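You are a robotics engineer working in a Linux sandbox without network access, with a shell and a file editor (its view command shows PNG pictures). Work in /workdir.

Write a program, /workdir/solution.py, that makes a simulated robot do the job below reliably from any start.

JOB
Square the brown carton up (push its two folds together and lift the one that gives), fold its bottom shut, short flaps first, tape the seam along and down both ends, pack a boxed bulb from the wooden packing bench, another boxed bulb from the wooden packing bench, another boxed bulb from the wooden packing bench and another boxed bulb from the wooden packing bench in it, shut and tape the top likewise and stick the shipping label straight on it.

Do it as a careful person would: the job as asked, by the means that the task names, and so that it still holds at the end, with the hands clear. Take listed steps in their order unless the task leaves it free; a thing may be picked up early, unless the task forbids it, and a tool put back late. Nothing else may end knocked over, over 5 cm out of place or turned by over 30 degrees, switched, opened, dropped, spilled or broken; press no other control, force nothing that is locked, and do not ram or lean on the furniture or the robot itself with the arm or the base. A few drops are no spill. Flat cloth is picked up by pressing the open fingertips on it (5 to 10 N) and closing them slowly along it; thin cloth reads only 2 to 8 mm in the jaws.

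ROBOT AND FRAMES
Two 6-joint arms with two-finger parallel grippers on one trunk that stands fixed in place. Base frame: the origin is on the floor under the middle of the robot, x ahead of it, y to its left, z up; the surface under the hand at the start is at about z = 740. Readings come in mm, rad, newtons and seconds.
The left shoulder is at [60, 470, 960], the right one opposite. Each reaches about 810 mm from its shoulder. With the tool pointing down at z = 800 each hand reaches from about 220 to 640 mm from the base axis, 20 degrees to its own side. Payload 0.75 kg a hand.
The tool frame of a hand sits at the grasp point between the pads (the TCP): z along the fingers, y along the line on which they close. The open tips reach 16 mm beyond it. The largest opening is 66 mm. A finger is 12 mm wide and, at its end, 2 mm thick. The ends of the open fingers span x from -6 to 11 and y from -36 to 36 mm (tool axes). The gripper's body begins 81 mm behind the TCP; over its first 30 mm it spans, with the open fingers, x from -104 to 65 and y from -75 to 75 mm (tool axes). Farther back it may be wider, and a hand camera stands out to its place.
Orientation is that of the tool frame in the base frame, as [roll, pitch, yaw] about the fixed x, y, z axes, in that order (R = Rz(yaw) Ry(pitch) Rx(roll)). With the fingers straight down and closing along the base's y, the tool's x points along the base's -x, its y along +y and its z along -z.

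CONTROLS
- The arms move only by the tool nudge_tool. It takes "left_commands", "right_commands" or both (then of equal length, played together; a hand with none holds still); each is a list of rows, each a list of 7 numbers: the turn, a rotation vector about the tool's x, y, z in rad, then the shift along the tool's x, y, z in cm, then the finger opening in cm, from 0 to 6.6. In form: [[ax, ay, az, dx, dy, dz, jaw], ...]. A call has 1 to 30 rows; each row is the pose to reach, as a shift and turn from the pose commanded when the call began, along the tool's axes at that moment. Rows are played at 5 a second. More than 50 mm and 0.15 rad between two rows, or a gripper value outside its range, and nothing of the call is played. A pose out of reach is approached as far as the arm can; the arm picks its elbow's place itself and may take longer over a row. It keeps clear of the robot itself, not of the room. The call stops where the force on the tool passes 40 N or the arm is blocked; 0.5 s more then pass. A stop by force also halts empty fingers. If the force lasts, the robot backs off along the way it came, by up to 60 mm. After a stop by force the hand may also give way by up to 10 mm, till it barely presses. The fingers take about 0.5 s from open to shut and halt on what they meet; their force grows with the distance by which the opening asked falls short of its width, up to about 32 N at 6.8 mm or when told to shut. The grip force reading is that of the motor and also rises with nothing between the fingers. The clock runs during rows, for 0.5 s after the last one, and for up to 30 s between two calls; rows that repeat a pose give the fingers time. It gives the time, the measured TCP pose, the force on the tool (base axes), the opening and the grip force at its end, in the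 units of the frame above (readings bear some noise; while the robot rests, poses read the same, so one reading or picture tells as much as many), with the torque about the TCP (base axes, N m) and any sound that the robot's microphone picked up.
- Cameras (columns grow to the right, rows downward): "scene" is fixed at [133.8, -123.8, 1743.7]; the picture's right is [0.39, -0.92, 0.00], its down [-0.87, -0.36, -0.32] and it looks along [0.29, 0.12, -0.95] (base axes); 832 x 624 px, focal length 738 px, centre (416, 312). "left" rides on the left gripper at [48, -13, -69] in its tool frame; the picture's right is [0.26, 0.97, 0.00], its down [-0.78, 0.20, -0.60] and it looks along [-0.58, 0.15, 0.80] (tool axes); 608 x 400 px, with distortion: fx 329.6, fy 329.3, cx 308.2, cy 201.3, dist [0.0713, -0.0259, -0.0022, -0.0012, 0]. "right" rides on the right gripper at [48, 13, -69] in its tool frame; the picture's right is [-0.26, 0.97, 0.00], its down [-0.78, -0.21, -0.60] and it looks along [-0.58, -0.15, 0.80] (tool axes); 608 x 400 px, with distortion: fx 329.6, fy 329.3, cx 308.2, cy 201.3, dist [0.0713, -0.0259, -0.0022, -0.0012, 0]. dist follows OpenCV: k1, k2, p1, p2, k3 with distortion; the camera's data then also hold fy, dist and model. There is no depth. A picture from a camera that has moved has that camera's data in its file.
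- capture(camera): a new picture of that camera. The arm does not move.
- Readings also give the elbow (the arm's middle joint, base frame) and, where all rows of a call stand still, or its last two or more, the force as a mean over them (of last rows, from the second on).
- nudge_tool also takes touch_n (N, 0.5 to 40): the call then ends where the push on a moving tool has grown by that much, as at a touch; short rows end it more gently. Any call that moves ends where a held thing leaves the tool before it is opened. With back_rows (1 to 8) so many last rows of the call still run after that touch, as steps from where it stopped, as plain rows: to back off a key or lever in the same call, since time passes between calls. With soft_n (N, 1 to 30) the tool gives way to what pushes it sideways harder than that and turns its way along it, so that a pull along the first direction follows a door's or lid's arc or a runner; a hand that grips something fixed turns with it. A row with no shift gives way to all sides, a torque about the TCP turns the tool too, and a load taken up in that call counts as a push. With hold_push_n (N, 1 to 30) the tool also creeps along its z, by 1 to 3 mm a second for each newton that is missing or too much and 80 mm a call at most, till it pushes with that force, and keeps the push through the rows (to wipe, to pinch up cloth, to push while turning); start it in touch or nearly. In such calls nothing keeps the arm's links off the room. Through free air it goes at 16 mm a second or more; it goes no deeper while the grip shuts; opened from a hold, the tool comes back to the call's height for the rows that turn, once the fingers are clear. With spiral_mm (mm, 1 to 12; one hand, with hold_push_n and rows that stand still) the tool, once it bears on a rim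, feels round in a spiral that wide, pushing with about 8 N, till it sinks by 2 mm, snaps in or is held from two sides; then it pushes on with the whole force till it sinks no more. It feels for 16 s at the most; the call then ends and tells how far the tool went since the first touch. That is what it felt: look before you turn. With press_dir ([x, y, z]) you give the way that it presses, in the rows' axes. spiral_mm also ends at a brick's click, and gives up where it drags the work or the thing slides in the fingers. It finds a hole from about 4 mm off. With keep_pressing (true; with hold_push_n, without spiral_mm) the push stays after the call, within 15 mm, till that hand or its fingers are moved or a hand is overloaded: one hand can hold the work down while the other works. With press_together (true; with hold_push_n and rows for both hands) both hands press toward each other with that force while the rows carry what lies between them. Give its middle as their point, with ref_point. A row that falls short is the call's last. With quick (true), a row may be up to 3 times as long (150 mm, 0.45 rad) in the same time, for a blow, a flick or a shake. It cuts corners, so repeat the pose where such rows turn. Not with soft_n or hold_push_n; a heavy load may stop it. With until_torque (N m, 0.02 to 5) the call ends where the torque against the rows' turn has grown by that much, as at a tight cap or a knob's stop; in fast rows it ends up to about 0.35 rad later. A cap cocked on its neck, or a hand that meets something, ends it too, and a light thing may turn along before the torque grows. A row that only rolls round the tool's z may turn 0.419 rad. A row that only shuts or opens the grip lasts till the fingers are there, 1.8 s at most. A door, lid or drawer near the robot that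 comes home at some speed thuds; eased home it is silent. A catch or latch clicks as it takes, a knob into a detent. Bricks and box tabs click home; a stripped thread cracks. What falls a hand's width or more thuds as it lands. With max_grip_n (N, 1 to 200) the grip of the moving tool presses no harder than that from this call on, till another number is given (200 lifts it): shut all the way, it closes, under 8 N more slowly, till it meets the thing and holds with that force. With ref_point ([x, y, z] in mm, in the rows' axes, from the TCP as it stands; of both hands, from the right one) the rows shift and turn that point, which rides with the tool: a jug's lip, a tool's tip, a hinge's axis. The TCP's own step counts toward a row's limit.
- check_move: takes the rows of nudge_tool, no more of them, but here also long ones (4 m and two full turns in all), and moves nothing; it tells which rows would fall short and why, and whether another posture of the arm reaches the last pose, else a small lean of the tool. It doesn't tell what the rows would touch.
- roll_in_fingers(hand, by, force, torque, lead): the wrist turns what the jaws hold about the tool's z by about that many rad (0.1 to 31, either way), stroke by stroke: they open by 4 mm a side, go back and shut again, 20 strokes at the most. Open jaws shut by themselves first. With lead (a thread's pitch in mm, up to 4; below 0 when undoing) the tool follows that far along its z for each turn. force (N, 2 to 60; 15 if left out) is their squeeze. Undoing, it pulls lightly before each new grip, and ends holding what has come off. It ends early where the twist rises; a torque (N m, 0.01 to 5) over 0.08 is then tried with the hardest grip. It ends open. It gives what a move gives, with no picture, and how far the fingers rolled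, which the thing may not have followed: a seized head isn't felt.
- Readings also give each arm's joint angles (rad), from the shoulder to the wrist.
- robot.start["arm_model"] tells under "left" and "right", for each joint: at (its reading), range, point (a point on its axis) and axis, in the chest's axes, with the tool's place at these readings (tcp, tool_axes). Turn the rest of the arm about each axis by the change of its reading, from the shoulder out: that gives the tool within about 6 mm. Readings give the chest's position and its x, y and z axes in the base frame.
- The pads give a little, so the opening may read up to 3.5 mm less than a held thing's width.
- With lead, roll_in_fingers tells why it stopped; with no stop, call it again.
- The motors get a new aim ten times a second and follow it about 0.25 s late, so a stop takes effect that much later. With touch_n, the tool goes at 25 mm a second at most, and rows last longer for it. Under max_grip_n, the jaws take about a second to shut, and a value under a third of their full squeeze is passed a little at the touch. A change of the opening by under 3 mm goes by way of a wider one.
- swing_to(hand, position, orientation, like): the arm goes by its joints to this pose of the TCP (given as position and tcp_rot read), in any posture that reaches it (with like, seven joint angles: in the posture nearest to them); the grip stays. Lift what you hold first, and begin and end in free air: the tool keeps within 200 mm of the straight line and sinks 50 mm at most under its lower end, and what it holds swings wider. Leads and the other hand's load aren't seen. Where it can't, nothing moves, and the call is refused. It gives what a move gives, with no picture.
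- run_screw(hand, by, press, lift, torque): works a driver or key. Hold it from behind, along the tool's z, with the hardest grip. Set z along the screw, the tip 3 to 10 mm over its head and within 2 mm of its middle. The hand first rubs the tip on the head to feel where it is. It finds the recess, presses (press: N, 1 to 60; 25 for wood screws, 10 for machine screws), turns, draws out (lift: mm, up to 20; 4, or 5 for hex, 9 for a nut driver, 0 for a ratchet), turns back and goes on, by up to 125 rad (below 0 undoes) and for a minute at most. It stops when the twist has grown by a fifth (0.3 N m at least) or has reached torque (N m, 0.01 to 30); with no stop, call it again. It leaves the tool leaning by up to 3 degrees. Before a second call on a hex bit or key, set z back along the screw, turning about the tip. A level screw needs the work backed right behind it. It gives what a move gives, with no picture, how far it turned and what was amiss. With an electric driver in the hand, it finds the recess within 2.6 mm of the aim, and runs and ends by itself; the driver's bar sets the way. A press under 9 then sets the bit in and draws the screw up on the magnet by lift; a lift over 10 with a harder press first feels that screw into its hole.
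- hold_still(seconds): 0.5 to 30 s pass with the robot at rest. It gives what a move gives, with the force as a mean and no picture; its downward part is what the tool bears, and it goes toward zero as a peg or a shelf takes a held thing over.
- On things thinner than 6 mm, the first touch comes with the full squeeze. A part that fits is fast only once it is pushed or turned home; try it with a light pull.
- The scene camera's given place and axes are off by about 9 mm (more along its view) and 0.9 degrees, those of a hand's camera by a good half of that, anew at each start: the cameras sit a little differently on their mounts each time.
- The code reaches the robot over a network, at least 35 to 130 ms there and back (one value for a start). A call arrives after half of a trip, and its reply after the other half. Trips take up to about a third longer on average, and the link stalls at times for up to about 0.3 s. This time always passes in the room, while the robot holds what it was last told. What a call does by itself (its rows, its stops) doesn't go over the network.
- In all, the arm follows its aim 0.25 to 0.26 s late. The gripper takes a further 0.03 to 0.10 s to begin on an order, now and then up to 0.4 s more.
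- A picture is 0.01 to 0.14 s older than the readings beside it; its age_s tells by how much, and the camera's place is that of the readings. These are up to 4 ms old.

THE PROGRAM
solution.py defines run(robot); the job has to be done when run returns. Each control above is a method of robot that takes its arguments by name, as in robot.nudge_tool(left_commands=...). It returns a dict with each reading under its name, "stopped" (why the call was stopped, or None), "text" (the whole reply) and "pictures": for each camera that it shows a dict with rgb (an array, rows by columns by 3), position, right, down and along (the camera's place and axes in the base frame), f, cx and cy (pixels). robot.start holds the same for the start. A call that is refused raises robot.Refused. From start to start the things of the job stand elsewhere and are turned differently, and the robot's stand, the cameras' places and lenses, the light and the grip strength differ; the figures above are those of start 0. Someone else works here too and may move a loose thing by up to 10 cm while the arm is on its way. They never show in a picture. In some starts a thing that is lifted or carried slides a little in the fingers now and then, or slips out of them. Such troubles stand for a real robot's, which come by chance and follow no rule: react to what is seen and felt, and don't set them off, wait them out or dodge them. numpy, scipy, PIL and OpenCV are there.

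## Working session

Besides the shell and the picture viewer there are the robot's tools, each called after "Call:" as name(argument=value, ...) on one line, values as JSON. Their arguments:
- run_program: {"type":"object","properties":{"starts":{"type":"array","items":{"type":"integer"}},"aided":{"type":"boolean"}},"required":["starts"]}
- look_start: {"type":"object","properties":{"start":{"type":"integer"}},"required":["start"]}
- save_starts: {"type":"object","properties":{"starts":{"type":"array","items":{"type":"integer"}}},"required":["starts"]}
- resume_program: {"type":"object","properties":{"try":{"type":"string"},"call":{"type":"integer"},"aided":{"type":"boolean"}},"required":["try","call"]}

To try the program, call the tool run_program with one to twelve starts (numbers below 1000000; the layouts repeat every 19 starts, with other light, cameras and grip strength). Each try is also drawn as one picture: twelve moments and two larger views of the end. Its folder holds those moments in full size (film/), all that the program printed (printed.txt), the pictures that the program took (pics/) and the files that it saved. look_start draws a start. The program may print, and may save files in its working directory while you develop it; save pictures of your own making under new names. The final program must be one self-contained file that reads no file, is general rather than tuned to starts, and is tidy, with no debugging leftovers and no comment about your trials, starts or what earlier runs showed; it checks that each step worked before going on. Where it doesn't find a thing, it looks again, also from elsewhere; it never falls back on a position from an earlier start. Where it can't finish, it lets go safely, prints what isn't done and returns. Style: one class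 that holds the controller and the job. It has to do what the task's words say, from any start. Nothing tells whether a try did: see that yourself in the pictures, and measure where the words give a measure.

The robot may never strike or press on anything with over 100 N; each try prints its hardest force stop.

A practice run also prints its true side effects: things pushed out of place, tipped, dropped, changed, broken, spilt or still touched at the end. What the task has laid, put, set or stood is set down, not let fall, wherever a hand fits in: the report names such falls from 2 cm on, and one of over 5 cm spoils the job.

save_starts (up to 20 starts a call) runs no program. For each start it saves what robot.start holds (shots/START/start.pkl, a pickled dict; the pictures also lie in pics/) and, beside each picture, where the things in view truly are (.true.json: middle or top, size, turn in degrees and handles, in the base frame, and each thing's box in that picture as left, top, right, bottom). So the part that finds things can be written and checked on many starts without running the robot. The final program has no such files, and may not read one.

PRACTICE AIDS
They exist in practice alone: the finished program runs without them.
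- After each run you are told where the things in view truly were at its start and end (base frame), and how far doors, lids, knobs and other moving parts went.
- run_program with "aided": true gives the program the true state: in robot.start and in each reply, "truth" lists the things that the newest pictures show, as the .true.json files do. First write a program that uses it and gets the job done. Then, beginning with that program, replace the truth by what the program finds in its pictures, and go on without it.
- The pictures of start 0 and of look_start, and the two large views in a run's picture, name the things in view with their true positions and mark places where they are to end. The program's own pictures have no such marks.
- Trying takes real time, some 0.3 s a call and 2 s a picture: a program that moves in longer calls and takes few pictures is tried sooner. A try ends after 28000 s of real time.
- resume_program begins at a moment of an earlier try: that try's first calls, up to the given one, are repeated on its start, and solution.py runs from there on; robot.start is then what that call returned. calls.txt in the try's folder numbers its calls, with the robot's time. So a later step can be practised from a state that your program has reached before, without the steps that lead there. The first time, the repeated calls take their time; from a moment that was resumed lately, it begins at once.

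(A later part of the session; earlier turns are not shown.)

```bash
cd /workdir/src; cat c_see.py
```

```text
    # ------------------------------------------------------------------ seeing

    def picture_from(self, camera, data):
        focus, centre = np.float32([data["f"], data.get("fy", data["f"])]), np.float32([data["cx"], data["cy"]]) - 0.5
        lens = np.array([[focus[0], 0, centre[0]], [0, focus[1], centre[1]], [0, 0, 1]])
        rgb, whole = (cv2.undistort(np.asarray(image, np.uint8), lens, np.array(data.get("dist", np.zeros(5)), float))
                      for image in (data["rgb"], np.ones(np.shape(data["rgb"])[:2])))
        picture = SimpleNamespace(camera=camera, rgb=rgb, focus=focus, centre=centre, given=given_pose(data))
        if camera in HANDS:
            angles = solve(camera, picture.given @ inverse(self.on_tool[camera]))
            picture.angles = self.read_angles(camera) if angles is None else angles
        picture.pose = self.camera_pose(picture, self.error[camera])
        if camera == "scene":
            for part in self.arm_parts():
                cv2.fillConvexPoly(whole, cv2.convexHull(np.int32(pixels(picture, place(inverse(picture.pose), part)))), 0)
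        picture.free = (cv2.erode(whole, np.ones((9, 9)), borderValue=0) > 0) & ~self.fingers.get(camera, np.False_)
        return picture

    def arm_parts(self):
        """Points around each link and hand."""
        cube = 32 * np.array(list(product((-1, 1), repeat=3)))
        for hand in HANDS:
            T, joints, _ = forward(hand, self.read_angles(hand) + self.error[hand][:6])
            yield from (np.r_[a + cube, b + cube] for a, b in zip(joints[1:], joints[2:]))
            yield place(T, hand_outline(OPEN))

    def capture(self, camera):
        return self.picture_from(camera, self.robot.capture(camera=camera)["pictures"][camera])

    def look(self, *cameras):
        self.wait(0.5)
        return [develop(self.capture(camera)) for camera in cameras]

    def camera_pose(self, picture, error):
        """Where a picture was taken from, given the errors of the arm's joints and of the mount."""
        mount = pose(error[6:9], from_rotvec(error[9:]))
        if picture.camera not in HANDS:
            return picture.given @ mount
        return forward(picture.camera, picture.angles + error[:6])[0] @ self.on_tool[picture.camera] @ mount

    def search(self, item, pictures, reach, turns, step=4):
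        """Try a thing at every shift and turn; return the best places with their scores, best first."""
        shifts = np.array(list(product(*[np.arange(-far, far + 1, step) for far in reach], [0])))
        moves = np.tile(np.eye(4), (len(shifts), 1, 1))
        moves[:, :3, 3] = shifts
        turned = [item.change + np.radians(angle) * np.eye(len(item.change))[5] for angle in turns]
        scores = np.array([sum(agreement(picture, [outline(item, change)], moves) for picture in pictures)
                           for change in turned])
        peaks = np.argsort(-scores.max(0))[:1000]
        return [(scores[:, k].max(), shifted(pose_of(item, turned[scores[:, k].argmax()]), shifts[k])) for k in peaks]

    def align(self, picture, things, far):
        """Turn the pose of a picture, by up to far, till it shows the things where they are; tell how well."""
        outlines = [outline(item) for item in things]
        for tilt, roll in ((np.arange(-far, far + 0.1, 0.5), np.arange(-far, far + 0.1, 1.5)), (np.arange(-0.8, 0.9, 0.2),) * 2):
            turns = np.tile(np.eye(4), (len(tilt) ** 2 * len(roll), 1, 1))
            turns[:, :3, :3] = Rotation.from_rotvec(list(product(tilt, tilt, roll)), degrees=True).as_matrix()
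            scores = agreement(picture, outlines, picture.pose @ turns @ inverse(picture.pose))
            picture.pose = picture.pose @ inverse(turns[scores.argmax()])
        return scores.max()

    def adjust(self, things, pictures, widths=(8, 6, 4, 3, 2, 2), calibrate=False):
        """Move the things and the pictures' poses till the edges fit, and with calibrate the errors too.

        Each thing is told how many of its points the pictures can show, and what share of them fits.
        """
        states = [item.change for item in things] + [self.error[camera] for camera in CAMERAS]
        spreads = [item.spread for item in things] + [ERROR_SPREAD[camera] * calibrate for camera in CAMERAS]
        spread = np.concatenate(spreads + [POSE_SLACK] * len(pictures))
        starts = np.cumsum([0] + [len(state) for state in states] + [6] * len(pictures))
        columns = [slice(a, b) for a, b in zip(starts, starts[1:])]
        for width in widths:
            shapes = [outline(item)[0] for item in things]
            slopes = [np.array([outline(item, item.change + 1e-4 * step)[0] - quads for step in np.eye(len(item.change))])
                      .reshape(len(item.change), -1, 3) / 1e-4 for item, quads in zip(things, shapes)]
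            prior = np.concatenate(states) / np.maximum(np.concatenate(spreads), 1e-9) * (np.concatenate(spreads) > 0)
            sums = squares(np.eye(len(prior), len(spread)), -prior, np.ones(len(prior)))
            tally = np.zeros((len(things), 2))
            for picture, own in zip(pictures, columns[len(states):]):
                for k, quads in enumerate(shapes):
                    (first, second, share), points, across = in_view(picture, quads, np.vstack(shapes), 8)
                    seen = place(inverse(picture.pose), points)
                    free = read(picture, picture.free, pixels(picture, seen))
                    if not free.any():
                        continue
                    miss, clear = nearest_edges(picture, pixels(picture, seen), across, width)
                    tally[k] += free.sum(), (free & (clear > 0.1) & (np.abs(miss) < 1.6)).sum()
                    pull = np.c_[across * picture.focus, -(across * picture.focus * seen[:, :2]).sum(1) / seen[:, 2]]
                    pull /= seen[:, 2:]
                    motion = slopes[k][:, first] * (1 - share) + slopes[k][:, second] * share
                    row = np.zeros((len(points), len(spread)))
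                    row[:, columns[k]] = (motion * (pull @ picture.pose[:3, :3].T)).sum(2).T
                    row[:, own] = -np.c_[pull, np.cross(seen, pull)]
                    weight = free * np.sqrt(clear / (1 + (miss / max(width / 3, 1)) ** 2)) / EDGE_NOISE
                    sums += squares(row * spread, miss, weight)
                error = self.error[picture.camera]
                gaps = np.array([gap_between(picture.pose, self.camera_pose(picture, error + step))
                                 for step in np.r_[np.zeros((1, 12)), 1e-4 * np.eye(12)]])
                row = np.zeros((6, len(spread)))
                row[:, own] = np.eye(6)
                row[:, columns[len(things) + CAMERAS.index(picture.camera)]] = (gaps[0] - gaps[1:]).T / 1e-4
                weight = 1 / POSE_SLACK / np.sqrt(1 + calibrate * ((gaps[0] / POSE_SLACK) ** 2).sum() / 25)
                sums += squares(row * spread, gaps[0], weight)
            step = np.linalg.solve(sums[:, :-1], sums[:, -1]) * spread
            for state, own in zip(states, columns):
                state += step[own]
            for picture, own in zip(pictures, columns[len(states):]):
                picture.pose = picture.pose @ pose(step[own][:3], from_rotvec(step[own][3:]))
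        for item, (count, hits) in zip(things, tally):
            item.count, item.fit = count, hits / max(count, 1)

    def find_bulbs(self, pictures, count, standing=False):
        """The places on the bench that look most like a boxed bulb that lies, or else stands on end."""
        places = self.search(bulb_thing(pose([430, 150, BENCH + BULB[2]])), pictures, (200, 300), range(0, 180, 8))
        if standing:
            places += self.search(bulb_thing(pose([430, 150, BENCH + BULB[0]], turn(Y, 90))), pictures, (200, 300), range(0, 90, 9))
        bulbs = []
        for score, T in sorted(places, key=lambda scored: -scored[0]):
            ends = place(T, [-30 * X, 0 * X, 30 * X])
            if len(bulbs) < count + 6 and all(clearance(ends, [(bulb.guess, BULB)]) > 16 for bulb in bulbs):
                bulbs.append(bulb_thing(T))
                self.adjust(bulbs[-1:], [copy(picture) for picture in pictures], (5, 4, 3, 2, 2))
                bulbs[-1].merit = bulbs[-1].fit ** 2 * score
        return sorted(bulbs, key=lambda bulb: -bulb.merit)[:count]

    def best_place(self, shape, middle, pictures, reach, turns, witnesses=()):
        """The place of a thing in these pictures. Of close rivals, witnesses with doubtful poses pick one."""
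        places, rivals = self.search(thing(shape, pose(middle)), pictures, reach, turns), []
        for score, T in places:
            if len(rivals) < 8 and score >= 0.6 * places[0][0] and all(apart(T, other.guess)[0] > 25 for other in rivals):
                rivals.append(thing(shape, T))
                rivals[-1].merit = score + sum(self.align(copy(picture), rivals[-1:], 6) for picture in witnesses)
        return max(rivals, key=lambda rival: rival.merit)

    def calibrate(self, scene, close):
        """Fit the arms' and the cameras' errors to the survey's pictures; return the things in them."""
        for hand in HANDS:
            brightest = np.max([picture.rgb.max(2) for picture in close if picture.camera == hand], axis=0)
            self.fingers[hand] = cv2.dilate((brightest < 110).astype(np.uint8), np.ones((9, 9))) > 0
        for picture in scene + close:
            picture.free &= ~self.fingers.get(picture.camera, np.False_)
            develop(picture)
        things = [self.best_place(blank_shape, (410, -230, BENCH), scene, (120, 200), np.arange(-36, 37, 1.5), close),
                  self.best_place(label_shape, (620, 150, BENCH + FEEDER), scene, (140, 200), range(-45, 46, 5), close),
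                  *self.find_bulbs(scene, 4)]
        self.adjust(things, scene, (4, 3, 2))
        for picture in close:
            self.align(picture, things, 7.5)
        self.adjust(things, scene + close, (6, 6, 6, 6, 5, 4, 3, 3), calibrate=True)
        for picture in scene + close:
            picture.pose = self.camera_pose(picture, self.error[picture.camera])
            self.align(picture, things, 1.5)
        things[2:] = [self.best_place(bench_shape, (265, 400, BENCH), scene + close, (80, 140), np.arange(-2, 2.1, 0.5)),
                      *self.find_bulbs(scene[:1] + close[::2], 4)]
        self.adjust(things, scene + close, (6, 5, 4, 4, 3, 3, 3, 3, 2, 2, 2, 2), calibrate=True)
        return things

    def survey(self):
        """Calibrate the arms and the cameras on the things on the bench, and note where those lie."""
        for hand in HANDS:
            self.synchronise(hand)
        self.park()
        scene, close = [self.capture("scene")], []
        for hand in HANDS:
            for index, q in enumerate(SURVEY):
                self.swing({hand: forward(hand, q)[0]}, OPEN)
                self.wait(0.5)
                close.append(self.capture(hand))
                if index == 4 or (hand, index) == ("right", 2):
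                    scene.append(self.capture("scene"))
            self.park(hand)
        things = self.calibrate(scene, close)
        for hand in HANDS:
            self.synchronise(hand)
        if things[0].fit < 0.75 or things[1].fit < 0.6:
            self.error, self.fingers = {c: np.zeros(12) for c in CAMERAS}, {}
            raise Mishap("the pictures do not agree")
        self.blank, self.label, corner, *bulbs = map(pose_of, things)
        self.near_edge, self.left_end = corner[:2, 3]
        self.bulbs = dict(enumerate(sorted(bulbs, key=lambda T: -T[1, 3])))

    def scan(self, item, pictures, index, values):
        """Set one of a thing's further measures to the value that suits the pictures best."""
        changes = np.tile(item.change, (len(values), 1))
        changes[:, 6 + index] = values - item.more[index]
        scores = [sum(agreement(picture, [outline(item, change)], np.eye(4)[None])[0] for picture in pictures)
                  for change in changes]
        item.change = changes[np.argmax(scores - 0.08 * np.abs(changes[:, 6 + index]))]

    def likeliest(self, item, pictures):
        """A thing's place near where it is expected, or farther off if it shows much better there."""
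        near = self.search(item, pictures, (20, 20), range(-6, 7, 2))[0]
        far = self.search(item, pictures, (120, 120), range(-39, 40, 3))[0]
        return far[1] if far[0] > max(1.2 * near[0] + 6, 28) else near[1]

    def locate(self, item, pictures):
        """Fit a thing to pictures from some way off."""
        item.guess = self.likeliest(item, pictures)
        for index in np.flatnonzero(item.spread[6:] > 10):
            self.scan(item, pictures, index, np.arange(max(item.more[index] - 60, -45), 91, 3))
        self.adjust([item], pictures, (5, 4, 3, 3, 2, 2))
        return item

    def confirm(self, item, hand, turns=range(-6, 7, 2)):
        """Just before a hand takes hold, fit a thing once more from close by; return its pose."""
        picture, = self.look(hand)
        fitted = [thing(item.shape, self.search(item, [picture], (far, far), turns, 1.5)[0][1], item.spread) for far in (6, 15, 27)]
        for each in fitted:
            self.adjust([each], [picture], (5, 4, 3, 3, 2))
        best = max(fitted, key=lambda each: each.fit - apart(item.guess, each.guess)[0] / 400)
        if best.fit < 0.66 or colour_share(picture, best) < 0.72 or apart(item.guess, best.guess)[0] > 20:
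            raise Mishap("it is not where it was")
        return pose_of(best)

    def unmoved(self):
        """Make sure that the carton has not been moved while the hands were on their way."""
        item = self.carton_thing()
        if apart(self.likeliest(item, self.look("scene")), item.guess)[0] > 14:
            raise Mishap("the carton is not where it was")

    def watch(self, target, hands=HANDS, attempt=0):
        """Draw the hands back to either side, their cameras on the target; elsewhere for later attempts."""
        eyes = {h: np.r_[target[:2] + [-50 - 25 * attempt, (370 - 45 * attempt) * SIDE[h]], 1100 + 20 * attempt] for h in hands}
        self.swing({h: viewpoint(h, np.clip(eye, [200, -620, 0], [430, 620, 2000]), target) for h, eye in eyes.items()}, OPEN)
        return self.look(*hands, "scene")

    def find(self, items, hands=HANDS):
        """Look for a thing that is in one of several states, the likeliest first; later on, far and wide."""
        for attempt in range(3):
            pictures = self.watch(items[0].guess[:3, 3], hands, attempt)
            guesses = [self.search(item, pictures, (180, 240), range(-88, 89, 4), 6)[0][1] if attempt == 1 else item.guess
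                       for item in items]
            fitted = [self.locate(thing(item.shape, T, item.spread, item.more), pictures) for item, T in zip(items, guesses)]
            best = max(fitted, key=lambda item: item.fit + 0.03 * (item is fitted[0]))
            if best.fit > 0.6:
                self.pictures = pictures
                return best
        raise Mishap("it is not to be seen")

    def carton_thing(self):
        """The carton as it should be now. Only a standing carton's upper flaps are in doubt."""
        if self.folds is None:
            return thing(blank_shape, self.blank)
        standing = self.carton[2, 2] > 0.5
        flaps = [25 * (standing and angle < 90) for angle in self.folds[2:]]
        return thing(carton_shape, self.carton, (*FLAT, 4 * (self.folds[1] < 90 and min(self.folds[2:]) < 90), 0, *flaps), self.folds)

    def find_carton(self, *earlier):
        """Find the carton as it should be now, or else in one of its earlier states."""
        found = self.find([self.carton_thing(), *earlier], ["right"] if self.has_label else HANDS)
        if found.shape is blank_shape:
            self.blank, self.folds = pose_of(found), None
        else:
            self.carton, self.folds = pose_of(found), found.more + found.change[6:]
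            self.folds[2:] = 90 if min(self.folds[2:4]) > 72 else np.minimum(self.folds[2:], 89)

    def look_for_bulbs(self):
        """Find anew all the bulbs that are not packed yet."""
        pictures = self.watch(np.array([400, 150, BENCH]), ["left"]) + self.watch(np.array([400, 280, BENCH]), ["left"], 2)[:1]
        found = self.find_bulbs(pictures, len(self.bulbs), standing=True)
        for index in sorted(self.bulbs, key=lambda k: min(apart(self.bulbs[k], bulb.guess)[0] for bulb in found)):
            nearest = np.argmin([apart(self.bulbs[index], bulb.guess)[0] for bulb in found])
            self.bulbs[index] = pose_of(found.pop(nearest))

    def reddest_place(self, pictures):
        """Where the pictures show red over the right half of the bench, else its middle."""
        grid = np.array(list(product(range(170, 800, 8), np.arange(self.left_end - 1200, 0, 8), [BENCH + 40])))
        red = [point for picture in pictures
               for point in grid[read(picture, picture.layers[RED], pixels(picture, place(inverse(picture.pose), grid))) > 0]]
        return np.median(red, axis=0) if len(red) > 5 else np.array([400, -530, BENCH])

    def find_gun(self):
        """Find the tape gun, however it has come to rest. Later looks go by its red parts and allow for a tilt."""
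        rests = ((29, np.eye(3)), (150, turn(X, 90) @ turn(Z, 158)), (29, turn(X, 180)), (12, turn(X, 90) @ turn(Z, -129)))
        offsets = ((-130, 30, 1100), (-140, -30, 1200), (-60, -150, 1160), (-220, -90, 1150), (-100, 40, 1180))
        pictures = []
        for attempt, offset in enumerate(offsets):
            target = self.reddest_place(pictures) + 50 * X
            eye = np.clip(target * [1, 1, 0] + offset, [255, -660, 0], [420, -300, 2000])
            self.swing({"right": viewpoint("right", eye, target)}, OPEN)
            pictures = pictures[-1:] + self.look("right")
            spread = np.add(FLAT, (0, 0, 20, 0.3, 0.3, 0)) if attempt > 2 else FLAT
            for height, R in rests:
                gun = gun_thing(pose([*target[:2], BENCH + height], R), spread)
                gun.guess = self.search(gun, pictures, (320, 290), range(0, 360, 4), 5)[0][1]
                self.adjust([gun], [copy(picture) for picture in pictures])
                if gun.fit > min(0.65, 0.85 - 0.08 * attempt) and gun.count > 60 and colour_share(pictures[-1], gun) > 0.7:
                    return pose_of(gun)
        raise Mishap("the tape gun is not to be seen")

    def measure_gun(self):
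        """How the left camera sees the gun sit in the right hand's fingers, and how well that fits."""
        picture, = self.look("left")
        hangs, slides, below = np.arange(20, 121), np.arange(-76, 31, 2), -10 - place(self.held, 9 * Z)[2]
        scores = np.array([agreement(picture, [outline(thing(gun_shape, T))], np.array([pose(-by * T[:3, 0]) for by in slides]))
                           for T in (self.tool("right") @ inverse(gun_grasp(hang, 0, below)) for hang in hangs)])
        row, column = np.unravel_index(scores.argmax(), scores.shape)
        gun = thing(held_gun_shape, self.tool("right"), (4, 4, 4, 0, 0, 0, 20, 4, 1.5), (hangs[row], -2, below))
        gun.change[7] = slides[column] + 2
        self.adjust([gun], [picture], (8, 6, 5, 4, 3, 3, 2, 2))
        return gun_grasp(*gun.more + gun.change[6:]), gun.fit

    def sight_seam(self):
        """Where the left camera, which looks along the seam, is in the carton's frame."""
        picture, = self.look("left")
        self.align(picture, [thing(seam_shape, self.carton)], 3)
        return inverse(self.carton) @ picture.pose

    def see_roller(self, eye):
        """The roller's x and z in the carton's frame as seen from there, and whether it shows clearly."""
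        picture, = self.look("left")
        expected = place(inverse(self.carton) @ self.tool("right") @ inverse(self.held), 0 * X)
        grid = expected + np.stack(np.meshgrid(np.arange(-72, 73), 0, np.arange(-45, 46)), -1)[0]
        red, _, blue = read(picture, picture.tone, pixels(picture, place(inverse(eye), grid))).T + 1
        paleness = cv2.morphologyEx(np.minimum(blue / red, 0.55), cv2.MORPH_OPEN, np.ones((15, 1)))
        tape = np.pad(np.zeros((30, 48), np.float32), ((8, 0), (8, 8)), constant_values=1)
        _, match, _, (x, z) = cv2.minMaxLoc(cv2.matchTemplate(paleness, tape, cv2.TM_CCOEFF_NORMED))
        return expected[0] + x - 40.5, expected[2] + z - 26, match > 0.6

    def gun_has_slid(self):
        """Whether the right camera misses the red handle's end behind the fingers."""
        red, green, _ = self.look("right")[0].tone[330:385, 230:380].T + 1
        return np.percentile(green / red, 15) > 0.68

    def tape_shows(self):
        """Whether the newest pictures show tape, redder than card or gleaming, along the seam and down both ends."""
        end = HALF[1] + CARD
        quads = outline(self.carton_thing())[0]
        for y, z in ((-end, TOP - 30), (-90, TOP + 1), (0, TOP + 1), (90, TOP + 1), (end, TOP - 30)):
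            points = place(self.carton, [[x, y, z] for x in (-8, 8, -50, 50)])
            taped = []
            for picture in self.pictures:
                at = pixels(picture, place(inverse(picture.pose), points))
                if (read(picture, picture.free, at) & unhidden(points, picture.pose[:3, 3], quads)).all():
                    red, green, _ = read(picture, picture.tone, at).T + 1
                    taped.append(min((green / red)[:2]) < 0.955 * min((green / red)[2:]) or max(red[:2]) > 1.09 * max(red[2:]))
            if taped and not any(taped):
                return False
        return True
```

```bash
cd /workdir; cat dev/gs.py | head -30; grep -n "STOP\|RETREAT\|==" runs/100_start102/log.txt | cut -c1-260 | head -50
```

```text
import sys,glob,re
for f in sorted(glob.glob(f'/workdir/runs/{sys.argv[1]}_*/log.txt')):
    o=[];last=''
    for l in open(f):
        l=l.strip(); x=None
        if l.startswith('gun ('): x='g'+l[4:].split(') ')[0]+')'
        elif 'shift gun' in l: x='S'+l.split()[-1]
        elif 'FORCED' in l: x='DROP-'+l.split()[3]
        elif 'gun in hand' in l: w=l.split(); x=f'h{w[6]}/{w[4]}'+(f'@{w[8][1:]}' if abs(float(w[8].strip("[") or 0)+226)>6 else '')
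        elif l.startswith('RETREAT') and 'forced' not in l: x='R:'+l.split('Mishap: ')[-1][:26].split('[')[0]+'|'+l.split("'")[-2]
        elif 'tape shows' in l and 'True' in l: x='TAPED'
        elif 'left the tool' in l: x='SLIP'
        elif 'STOP' in l: x=l[:70]
        elif l.startswith(('FAILED','ABORT','== end','>> slid')): x=l
        if x and x!=last: o.append(x)
        last=x or last
    print('#',f.split('/')[-2][9:],' '.join(o))
1:== 0 find the things 0.0
5:== 1 move the bulbs out of the way 125.7
9:== 2 move the bulbs out of the way 146.8
13:== 3 move the bulbs out of the way 169.4
15:RETREAT <run_path>.Mishap: it is not where it was ['set_aside:1080', 'pick_bulb:1984', 'pick_bulb:1042', 'confirm:1938', 'confirm:868']
20:== 4 move the bulbs out of the way 216.4
24:== 5 square the carton up 237.9
31:== 6 stand the carton on end 309.8
35:== 7 fold the bottom shut 340.4
39:== 8 fold the bottom shut 387.8
43:== 9 fold the bottom shut 430.7
47:== 10 tape the bottom 472.0
74:   STOP stopped in row 30 (right hand): the held thing left the tool; the commanded pose is now the measured one
75:RETREAT <run_path>.Mishap: the arm was stopped ['tape:1617', 'put_gun_back:1593', 'swing:636', 'follow:621', 'play:1892', 'play:598']
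79:== 11 put the tape gun back 682.9
84:RETREAT <run_path>.Mishap: the arm was stopped ['gun_in_place:1404', 'shift_gun:1973', 'shift_gun:1387', 'move:1977', 'move:624', 'follow:621', 'play:1892', 'play:598']
89:RETREAT <run_path>.Mishap: the arm was stopped ['gun_in_place:1404', 'shift_gun:1973', 'shift_gun:1387', 'move:1977', 'move:624', 'follow:621', 'play:1892', 'play:598']
94:RETREAT <run_path>.Mishap: the arm was stopped ['gun_in_place:1404', 'shift_gun:1973', 'shift_gun:1387', 'move:1977', 'move:624', 'follow:621', 'play:1892', 'play:598']
99:RETREAT <run_path>.Mishap: the arm was stopped ['gun_in_place:1404', 'shift_gun:1973', 'shift_gun:1387', 'move:1977', 'move:624', 'follow:621', 'play:1892', 'play:598']
104:RETREAT <run_path>.Mishap: the arm was stopped ['gun_in_place:1404', 'shift_gun:1973', 'shift_gun:1387', 'move:1977', 'move:624', 'follow:621', 'play:1892', 'play:598']
109:RETREAT <run_path>.Mishap: the arm was stopped ['gun_in_place:1404', 'shift_gun:1973', 'shift_gun:1387', 'move:1977', 'move:624', 'follow:621', 'play:1892', 'play:598']
114:RETREAT <run_path>.Mishap: the arm was stopped ['gun_in_place:1404', 'shift_gun:1973', 'shift_gun:1387', 'move:1977', 'move:624', 'follow:621', 'play:1892', 'play:598']
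```

```bash
cd /workdir; grep -n "STOP\|RETREAT" runs/100_start108/log.txt | cut -c1-300 | head -30; sed -n 80,211p src/h.py | cut -c1-260
```

```text
8:RETREAT <run_path>.Mishap: the bulb is not in the fingers ['set_aside:1080', 'pick_bulb:1984', 'pick_bulb:1047', 'check_bulb:1056']
75:   STOP stopped in row 22 (right hand): the held thing left the tool; the commanded pose is now the measured one
76:RETREAT <run_path>.Mishap: the arm was stopped ['tape:1614', 'fetch_gun:1459', 'settle_gun:1440', 'swing:636', 'follow:621', 'play:1892', 'play:598']
82:   STOP stopped in row 3 (right hand): the force on the tool passed its limit at 47 N (the readings are from after the stop); the commanded pose is now the measured one
83:RETREAT <run_path>.Mishap: the arm was stopped ['tape:1614', 'fetch_gun:1458', 'gun_in_place:1404', 'shift_gun:1973', 'shift_gun:1387', 'move:1977', 'move:624', 'follow:621', 'play:1892', 'play:598']
89:   STOP stopped in row 3 (right hand): the force on the tool passed its limit at 54 N (the readings are from after the stop); the commanded pose is now the measured one
90:RETREAT <run_path>.Mishap: the arm was stopped ['tape:1614', 'fetch_gun:1458', 'gun_in_place:1404', 'shift_gun:1973', 'shift_gun:1387', 'move:1977', 'move:624', 'follow:621', 'play:1892', 'play:598']
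96:   STOP stopped in row 3 (right hand): the force on the tool passed its limit at 58 N (the readings are from after the stop); the commanded pose is now the measured one
97:RETREAT <run_path>.Mishap: the arm was stopped ['tape:1614', 'fetch_gun:1458', 'gun_in_place:1404', 'shift_gun:1973', 'shift_gun:1387', 'move:1977', 'move:624', 'follow:621', 'play:1892', 'play:598']
103:   STOP stopped in row 3 (right hand): the force on the tool passed its limit at 64 N (the readings are from after the stop); the commanded pose is now the measured one
104:RETREAT <run_path>.Mishap: the arm was stopped ['tape:1614', 'fetch_gun:1458', 'gun_in_place:1404', 'shift_gun:1973', 'shift_gun:1387', 'move:1977', 'move:624', 'follow:621', 'play:1892', 'play:598']
110:   STOP stopped in row 3 (right hand): the force on the tool passed its limit at 60 N (the readings are from after the stop); the commanded pose is now the measured one
111:RETREAT <run_path>.Mishap: the arm was stopped ['tape:1614', 'fetch_gun:1458', 'gun_in_place:1404', 'shift_gun:1973', 'shift_gun:1387', 'move:1977', 'move:624', 'follow:621', 'play:1892', 'play:598']
120:   STOP stopped in row 3 (right hand): the force on the tool passed its limit at 46 N (the readings are from after the stop); the commanded pose is now the measured one
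121:RETREAT <run_path>.Mishap: the arm was stopped ['tape:1614', 'fetch_gun:1458', 'gun_in_place:1404', 'shift_gun:1973', 'shift_gun:1387', 'move:1977', 'move:624', 'follow:621', 'play:1892', 'play:598']
                if d<35: o.append(f'hands {d:.0f}')
            if o: say('  !',s.where(),'; '.join(o))
        return super().play(steps,**kw)
    def where(s):
        st=[f for f in traceback.extract_stack() if f.name not in('play','follow','move','mv','sw','together','send','swing','where','watch','look','find','find_carton','see_carton','confirm','unmoved','grip','roll','feel','steer','<module>','run','_run_code')
        return f'{st[-1].name}:{st[-1].lineno}' if st else ''
    def send(s,rows,options):
        ok=super().send(rows,options); L=s.reply
        if not MOCK and not (s.QUIET and ok):
            say(f"t{L['time']:.1f} {s.where()} "+' | '.join(f"{h[0]} {f0(s.tool(h)[:3,3])} e{f0(s.tool(h)[:3,3]-s.aimed(h)[:3,3])} F{f0(L[h+'_ft_force'])} j{L[h+'_opening']}" for h in rows[0]))
        if L['stopped']: say('   STOP',L['stopped'][:160])
        for l in L['text'].split('\n'):
            if l and l!=L["stopped"] and not l.startswith(('left_','right_','time','chest','left joints allow','right joints allow','stops so far','heard: rip')): say('   >>',l[:200],s.where() if 'snap' in l else '')
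        return ok
    def capture(s,camera):
        r=s.robot.capture(camera=camera); s.note(r); s.show(); return s.picture_from(camera,r['pictures'][camera])
    def look(s,*c): return [] if MOCK else super().look(*c)
    def press_down(s,hand,*a):
        super().press_down(hand,*a)
        if not MOCK and hand=='left': say('   hold',f0(s.miss(hand)),'z',round(s.tool(hand)[2,3]-s.carton[2,3],1),'F',f0(s.reply[hand+'_ft_force']))
    def grip(s,hand,jaw,force=200):
        o=super().grip(hand,jaw,force)
        if not MOCK and jaw==0: say('   grip',hand,o,s.reply[hand+'_gripper_force'])
        return 20 if MOCK and hand=='right' else o
    def survey(s):
        if not MOCK:
            t0=time.process_time(); super().survey(); say('  bench',round(s.near_edge),round(s.left_end),'blank',xyy(s.blank),'label',xyy(s.label),*[xyy(b) for b in s.bulbs.values()],'cpu',round(time.process_time()-t0))
            return say('  ',*[f0(s.error[c]*([1e3]*6+[1]*3+[1e3]*3)) for c in CAMERAS])
        k=int(os.environ.get('K',10))
        L={}; exec(open('/workdir/dev/layouts.py').read().replace("__name__=='__main__'","0"),L); o,b=L['things'](k)
        lw=o.get('left wall',o.get('back wall')); yaw=np.degrees(np.arctan2(-lw['axis'][1],-lw['axis'][0]))
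        s.blank=flat(*lw['centre'][:2],740,yaw)@pose([0,-120 if 'left wall' in o else 80,0])
        s.bulbs=dict(enumerate(sorted([flat(*t['centre'],t['yaw']) for t in b],key=lambda T:-T[1,3]))); t=o['shipping label']; s.label=flat(*t['centre'],t['yaw']+90)
        dx,dy=SHIFT.get(k,(0,0)); s.near_edge=205+dx; s.left_end=390+dy; s.dy=dy
        g=[float(v) for v in os.environ.get('G','424,-548,5').split(',')]; s.gun0=flat(g[0]+dx,g[1]+dy,769,g[2])@pose([142,-51,0])
        for h in HANDS: s.synchronise(h)
        s.park()
    def calibrate(s,*a):
        th=super().calibrate(*a); say('  fits',f0([t.fit*100 for t in th])); return th
    def find(s,items,hands=HANDS,**k):
        if not MOCK: return super().find(items,hands,**k)
        s.watch(items[0].guess[:3,3],hands); return items[0]
    def locate(s,item,pictures):
        g=item.guess; super().locate(item,pictures)
        say('   locate',getattr(item.shape,'__name__','stuck')[:6],xyy(pose_of(item)),'z',round(item.guess[2,3]),'d',f0(pose_of(item)[:2,3]-g[:2,3]),f0(item.more+item.change[6:]),'fit',round(item.fit,2),int(item.count)); return item
    def confirm(s,item,hand,*a):
        if MOCK: return item.guess
        g=item.guess; s._all=[]
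        try: return super().confirm(item,hand,*a)
        finally:
            item=max(s._all,key=lambda e:e.fit-apart(g,e.guess)[0]/400)
            say('   confirm',item.shape.__name__[:5],xyy(pose_of(item)),'d',(pose_of(item)-g)[:2,3].round(1),round(wrap(yaw_of(pose_of(item))-yaw_of(g)),1),'fit',round(item.fit,2),int(item.count),'tint',round(colour_share(s._pic,item),2),f0([e.fit*100 for e in
    def adjust(s,things,*a,**k): super().adjust(things,*a,**k); s._fit=things[0].fit; s._pic=a[0][0]; s._all=getattr(s,'_all',[])[-2:]+[things[0]]
    def gun_has_slid(s):
        r=not MOCK and super().gun_has_slid()
        if r: say('   >> slid')
        return r
    def unmoved(s):
        if not MOCK: super().unmoved()
    def likeliest(s,item,pictures):
        if len(pictures)==1:
            n=s.search(item,pictures,(20,20),range(-6,7,2))[0]; f=s.search(item,pictures,(120,120),range(-39,40,3))[0]
            say('   hover',s.where(),round(n[0]),f0((n[1]-item.guess)[:2,3]),'far',round(f[0]),f0((f[1]-item.guess)[:2,3]))
        return super().likeliest(item,pictures)
    def find_gun(s):
        if MOCK:
            for eye in ((320,-500,1100),): s.swing({'right':viewpoint('right',np.array(eye),np.array([450,-530,BENCH]))},OPEN)
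            return s.gun0
        G=super().find_gun(); t=s.truth.get('red tape gun'); say('   gun',xyy(G),xyy(flat(*t['centre'],t['yaw'])@pose([142,-51,0])) if t else ''); return G
    def measure_gun(s):
        if MOCK: return gun_grasp(float(os.environ.get('H',70))),1
        old=s.held; s.held,fit=super().measure_gun(); say('   gun in hand',fit>.6,round(fit,2),'hang',round(s.hang(),1),'at',place(s.held,9*Z).round(1),'jaw',s.opening('right'))
        if s.truth:
            s.capture('left'); H,x=s.true_gun(); say('     true',x[:3].round(1),place(H,9*Z).round(1),'roller err',(inverse(s.held)-inverse(H))[:3,3].round(1))
        new,s.held=s.held,old
        return new,fit
    def sight_seam(s): return np.eye(4) if MOCK else super().sight_seam()
    def see_roller(s,eye):
        b=(inverse(s.carton)@s.tool('right')@inverse(s.held))[:3,3]
        if MOCK: return (b[0]-3 if b[1]<-130 else 0),b[2]+3,True
        r=super().see_roller(eye); o=''
        if s.truth: H,x=s.true_gun(); o=f"true {f0((inverse(s.carton)@s.tool('right')@inverse(H))[:3,3])} {f0(x[:2])}"
        say('   roller',np.round(r[:2],1),r[2],'believed',b.round(1),'hang',round(s.hang(),1),o); return r
    def shift_gun(s,gun): say('   >> shift gun',xyy(gun),gun[2,2].round(1)); super().shift_gun(gun)
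    def tape_shows(s):
        r=MOCK or super().tape_shows(); say('   tape shows',r); return r
    def move(s,hand,*g,**k):
        super().move(hand,*g,**k)
        if not MOCK and k.get('speed') in(26,12) and hand=='right':
            w=(s.aimed('right')@pose(R=turn(Y,0))@inverse(s.held))[:3,3]; m=(place(s.tool('right')@inverse(s.aimed('right')),w)-w)@s.carton[:3,:3]
            o=''
            if s.truth:
                s.capture('scene'); H,x=s.true_gun(); G=inverse(s.carton)@s.tool('right')@inverse(H); o=f'true roller {f0(G[:3,3])} hang,pry {f0(x[:2])}'
            say('   feel',m.round(1),'along',place(s.held,9*Z)[0].round(1),o)
    def pick_bulb(s,*a): s._hold=super().pick_bulb(*a); return s._hold
    def release_bulb(s,jaw):
        if s.truth and not MOCK and hasattr(s,'_hold'):
            s.note(s.robot.capture(camera='left')); B=s.tool('left')@inverse(s._hold); t=min((t for t in s.tr if t['name']=='boxed bulb'),key=lambda t:np.linalg.norm(t['centre']-B[:3,3]),default=None)
            if t: say('   held bulb',f0(place(inverse(B),t['centre'])),'tilt',t.get('tilt'),'miss',f0(s.miss('left')))
        super().release_bulb(jaw)
    def look_for_bulbs(s): super().look_for_bulbs(); say('   bulbs',*[xyy(b)+'E'*int(on_end(b)) for b in s.bulbs.values()])
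    def label_shows(s): return MOCK or super().label_shows()
    def retreat(s):
        say('RETREAT',traceback.format_exc().strip().split('\n')[-1],[f'{f.name}:{f.lineno}' for f in traceback.extract_tb(sys.exc_info()[2])][2:]); s.retreats=getattr(s,'retreats',0)+1
        if s.retreats>MAXRETREAT: raise SystemError('too many retreats')
        super().retreat()
    def true_gun(s):
        t=s.truth['red tape gun']; T=s.tool('right')
        mk=lambda x:pose(x[3:],turn(X,x[2])@turn(Z,x[1])@gun_grasp(x[0])[:3,:3])
        def f(x):
            G=T@inverse(mk(x))
            return np.r_[place(G,[-142,51,0])-t['centre'],place(G,HANDLE0)-t['handles'][0],np.degrees(np.arccos(G[2,2]))-t['tilt'],x[2]*.3,(x[4]-33)*.2]
        r=least_squares(f,[70,0,0,-220,34,0])
        return mk(r.x),r.x
    def run(s):
        steps=s.steps()
        for s.number in range(s.number,min(len(steps),UNTIL+1)):
            what,step=steps[s.number]; s.keep(); say('==',s.number,what,round(s.reply['time'],1))
            if not s.attempt(what,step): return say('FAILED',what)
        s.number+=1; s.keep(); say('== end',round(s.reply['time'],1))
import time
if MOCK: WALL_PRESS=1
def xyy(T): return '('+' '.join(f'{v:.0f}' for v in (*T[:2,3],yaw_of(T)))+')'
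RESUME=None; UNTIL=99; MAXRETREAT=2
SHIFT={10:(0,100),1:(50,-50),5:(50,50),14:(50,50),8:(50,50),13:(50,50),3:(50,50),11:(50,50),2:(50,-50),6:(50,-50),16:(50,-50),17:(50,0),12:(50,0),9:(50,0)}
GUNP=np.array([[-101+53*cos(a),60.5+53*sin(a),z] for a in range(0,360,30) for z in (-28,28)]+[[x,y,z] for x in (11,-60) for y in (-11,11) for z in (-28,28)])
HANDLE0=np.array([-236,34,0])
def go(s): s.run()
def run(robot):
    s=Dev(robot)
    try: go(s)
    except Exception as e: say('ABORT',repr(e)); say('' if isinstance(e,SystemError) else traceback.format_exc()[-900:]); print('ABORT',repr(e))
```

```bash
cd /workdir; sed -n 47,90p runs/100_start102/log.txt | cut -c1-220; echo; sed -n 68,90p runs/100_start108/log.txt | cut -c1-220; echo; grep -B2 -A1 "left the tool" runs/100_start10[569]/log.txt | cut -c1-240
```

```text
== 10 tape the bottom 472.0
   hover likeliest:1952 95 [0 0] far 95 [0 0]
   locate carton (362 -211 46) z 876 d [2 4] [0 0 48 49 90 89] fit 0.89 1395
   locate carton (311 -72 -5) z 876 d [-73 -83] [0 0 -4 42 82 81] fit 0.41 1495
   gun (631 -590 -2) 
   confirm gun_s (631 -589 -2) d [-0.   0.7] -0.3 fit 0.91 55 tint 1.0 [91 87 87]
   grip right 22.4 8.4
   grip right 22.6 19.5
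   gun in hand True 0.66 hang 83.6 at [-226.3   34.   -11.9] jaw 21.8
   grip right 21.9 10.0
   grip right 21.8 19.7
   gun in hand True 0.89 hang 62.4 at [-228.    34.   -13.6] jaw 21.8
   hover likeliest:1952 98 [0 0] far 98 [0 0]
   hold [-2 -1 4] z 75.0 F [0 1 22]
   roller [ 8.8 96.5] True believed [   3.2 -147.2   94.5] hang 62.4 
   feel [0.  3.4 2.6] along -229.0 
   feel [-0.3  0.5  0.1] along -229.0 
   roller [-8.7 70. ] True believed [  5.8 -74.6  69.1] hang 64.5 
   roller [-9.7 71. ] True believed [  1.4 -59.5  65. ] hang 62.3 
   hold [-2 1 0] z 69.1 F [2 -2 24]
   feel [-2.6 -8.7  0.7] along -229.0 
   feel [-2.2 -8.3 -1.1] along -230.4 
   feel [ 3.2 -9.2  6.9] along -229.7 
   feel [ 2.1 -9.7  7.7] along -229.7 
   feel [ 1.9 -5.9  5.8] along -229.7 
   >> heard: snap run_tape:1575
t667.3 put_gun_back:1593 r [427 -556 1039] e[46 4 44] F[-2 1 0] j0.0
   STOP stopped in row 30 (right hand): the held thing left the tool; the commanded pose is now the measured one
RETREAT <run_path>.Mishap: the arm was stopped ['tape:1617', 'put_gun_back:1593', 'swing:636', 'follow:621', 'play:1892', 'play:598']
   locate carton (367 -206 48) z 876 d [-1 11] [0 0 90 90 90 90] fit 0.74 1297
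   locate carton (367 -206 48) z 876 d [5 6] [0 0 80 81 83 85] fit 0.7 1507
   tape shows True
== 11 put the tape gun back 682.9
   gun (335 -302 -140) 
   >> shift gun (335 -302 -140) -1.0
t721.4 shift_gun:1387 r [202 -458 838] e[-1 0 26] F[0 0 1] j57.9
   >> right hand out of reach, approached as far as the arm can: row 2 (row 2: the arm would meet the robot's body; short by 5.0 mm and 0.0 rad) 
RETREAT <run_path>.Mishap: the arm was stopped ['gun_in_place:1404', 'shift_gun:1973', 'shift_gun:1387', 'move:1977', 'move:624', 'follow:621', 'play:1892', 'play:598']
   gun (335 -300 -140) 
   >> shift gun (335 -300 -140) -1.0
t773.6 shift_gun:1387 r [202 -456 838] e[-2 0 26] F[2 -1 1] j57.9
   >> right hand out of reach, approached as far as the arm can: row 3 (row 3: the arm would meet the robot's body; short by 12.0 mm and 0.0 rad) 
RETREAT <run_path>.Mishap: the arm was stopped ['gun_in_place:1404', 'shift_gun:1973', 'shift_gun:1387', 'move:1977', 'move:624', 'follow:621', 'play:1892', 'play:598']
   gun (335 -301 -140) 

   gun in hand True 0.89 hang 59.8 at [-229.9   34.   -14. ] jaw 21.8
   grip right 22.6 8.5
   gun (688 -572 -13) 
   confirm gun_s (689 -573 -13) d [ 1.  -0.4] -0.0 fit 0.82 74 tint 1.0 [73 82 82]
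   grip right 21.9 12.5
   grip right 21.8 20.3
t721.1 settle_gun:1440 r [459 -550 1012] e[-28 -20 -12] F[1 1 0] j0.0
   STOP stopped in row 22 (right hand): the held thing left the tool; the commanded pose is now the measured one
RETREAT <run_path>.Mishap: the arm was stopped ['tape:1614', 'fetch_gun:1459', 'settle_gun:1440', 'swing:636', 'follow:621', 'play:1892', 'play:598']
   locate carton (387 -211 46) z 876 d [-1 1] [0 0 49 49 91 87] fit 0.86 1118
   locate carton (387 -211 46) z 876 d [-1 1] [0 0 49 49 85 87] fit 0.87 1108
   gun (469 -548 168) 
   >> shift gun (469 -548 168) -0.0
t757.9 shift_gun:1387 r [522 -338 859] e[10 6 47] F[-1 -1 1] j58.0
   STOP stopped in row 3 (right hand): the force on the tool passed its limit at 47 N (the readings are from after the stop); the commanded pose is now the measured one
RETREAT <run_path>.Mishap: the arm was stopped ['tape:1614', 'fetch_gun:1458', 'gun_in_place:1404', 'shift_gun:1973', 'shift_gun:1387', 'move:1977', 'move:624', 'follow:621', 'play:1892', 'play:598']
   locate carton (386 -204 46) z 876 d [-1 7] [0 0 48 48 90 87] fit 0.89 1142
   locate carton (386 -204 46) z 876 d [-1 7] [0 0 48 48 90 87] fit 0.9 1143
   gun (469 -548 167) 
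   >> shift gun (469 -548 167) -0.0
t796.9 shift_gun:1387 r [521 -339 858] e[9 5 46] F[-1 0 0] j58.0
   STOP stopped in row 3 (right hand): the force on the tool passed its limit at 54 N (the readings are from after the stop); the commanded pose is now the measured one
RETREAT <run_path>.Mishap: the arm was stopped ['tape:1614', 'fetch_gun:1458', 'gun_in_place:1404', 'shift_gun:1973', 'shift_gun:1387', 'move:1977', 'move:624', 'follow:621', 'play:1892', 'play:598']

runs/100_start105/log.txt-   grip left 47.3 5.5
runs/100_start105/log.txt-t200.0 pick_bulb:1051 l [423 326 856] e[-1 -1 0] F[0 0 0] j31.0
runs/100_start105/log.txt:   STOP stopped in row 4 (left hand): the held thing left the tool; the commanded pose is now the measured one
runs/100_start105/log.txt-RETREAT <run_path>.Mishap: the arm was stopped ['set_aside:1080', 'pick_bulb:1984', 'pick_bulb:1051', 'move:1977', 'move:624', 'follow:621', 'play:1892', 'play:598']
--
runs/100_start106/log.txt-   grip right 23.4 11.7
runs/100_start106/log.txt-t1398.0 put_gun_back:1598 r [488 -561 920] e[64 25 156] F[-3 0 -1] j15.5
runs/100_start106/log.txt:   STOP stopped in row 9 (right hand): the held thing left the tool; the commanded pose is now the measured one
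runs/100_start106/log.txt-RETREAT <run_path>.Mishap: the arm was stopped ['tape:1617', 'put_gun_back:1598', 'move:1977', 'move:624', 'follow:621', 'play:1892', 'play:598']
--
runs/100_start109/log.txt-   grip right 25.5 11.7
runs/100_start109/log.txt-t1398.8 put_gun_back:1598 r [461 -517 924] e[73 5 160] F[-2 0 0] j21.6
runs/100_start109/log.txt:   STOP stopped in row 8 (right hand): the held thing left the tool; the commanded pose is now the measured one
runs/100_start109/log.txt-RETREAT <run_path>.Mishap: the arm was stopped ['tape:1617', 'put_gun_back:1598', 'move:1977', 'move:624', 'follow:621', 'play:1892', 'play:598']
```

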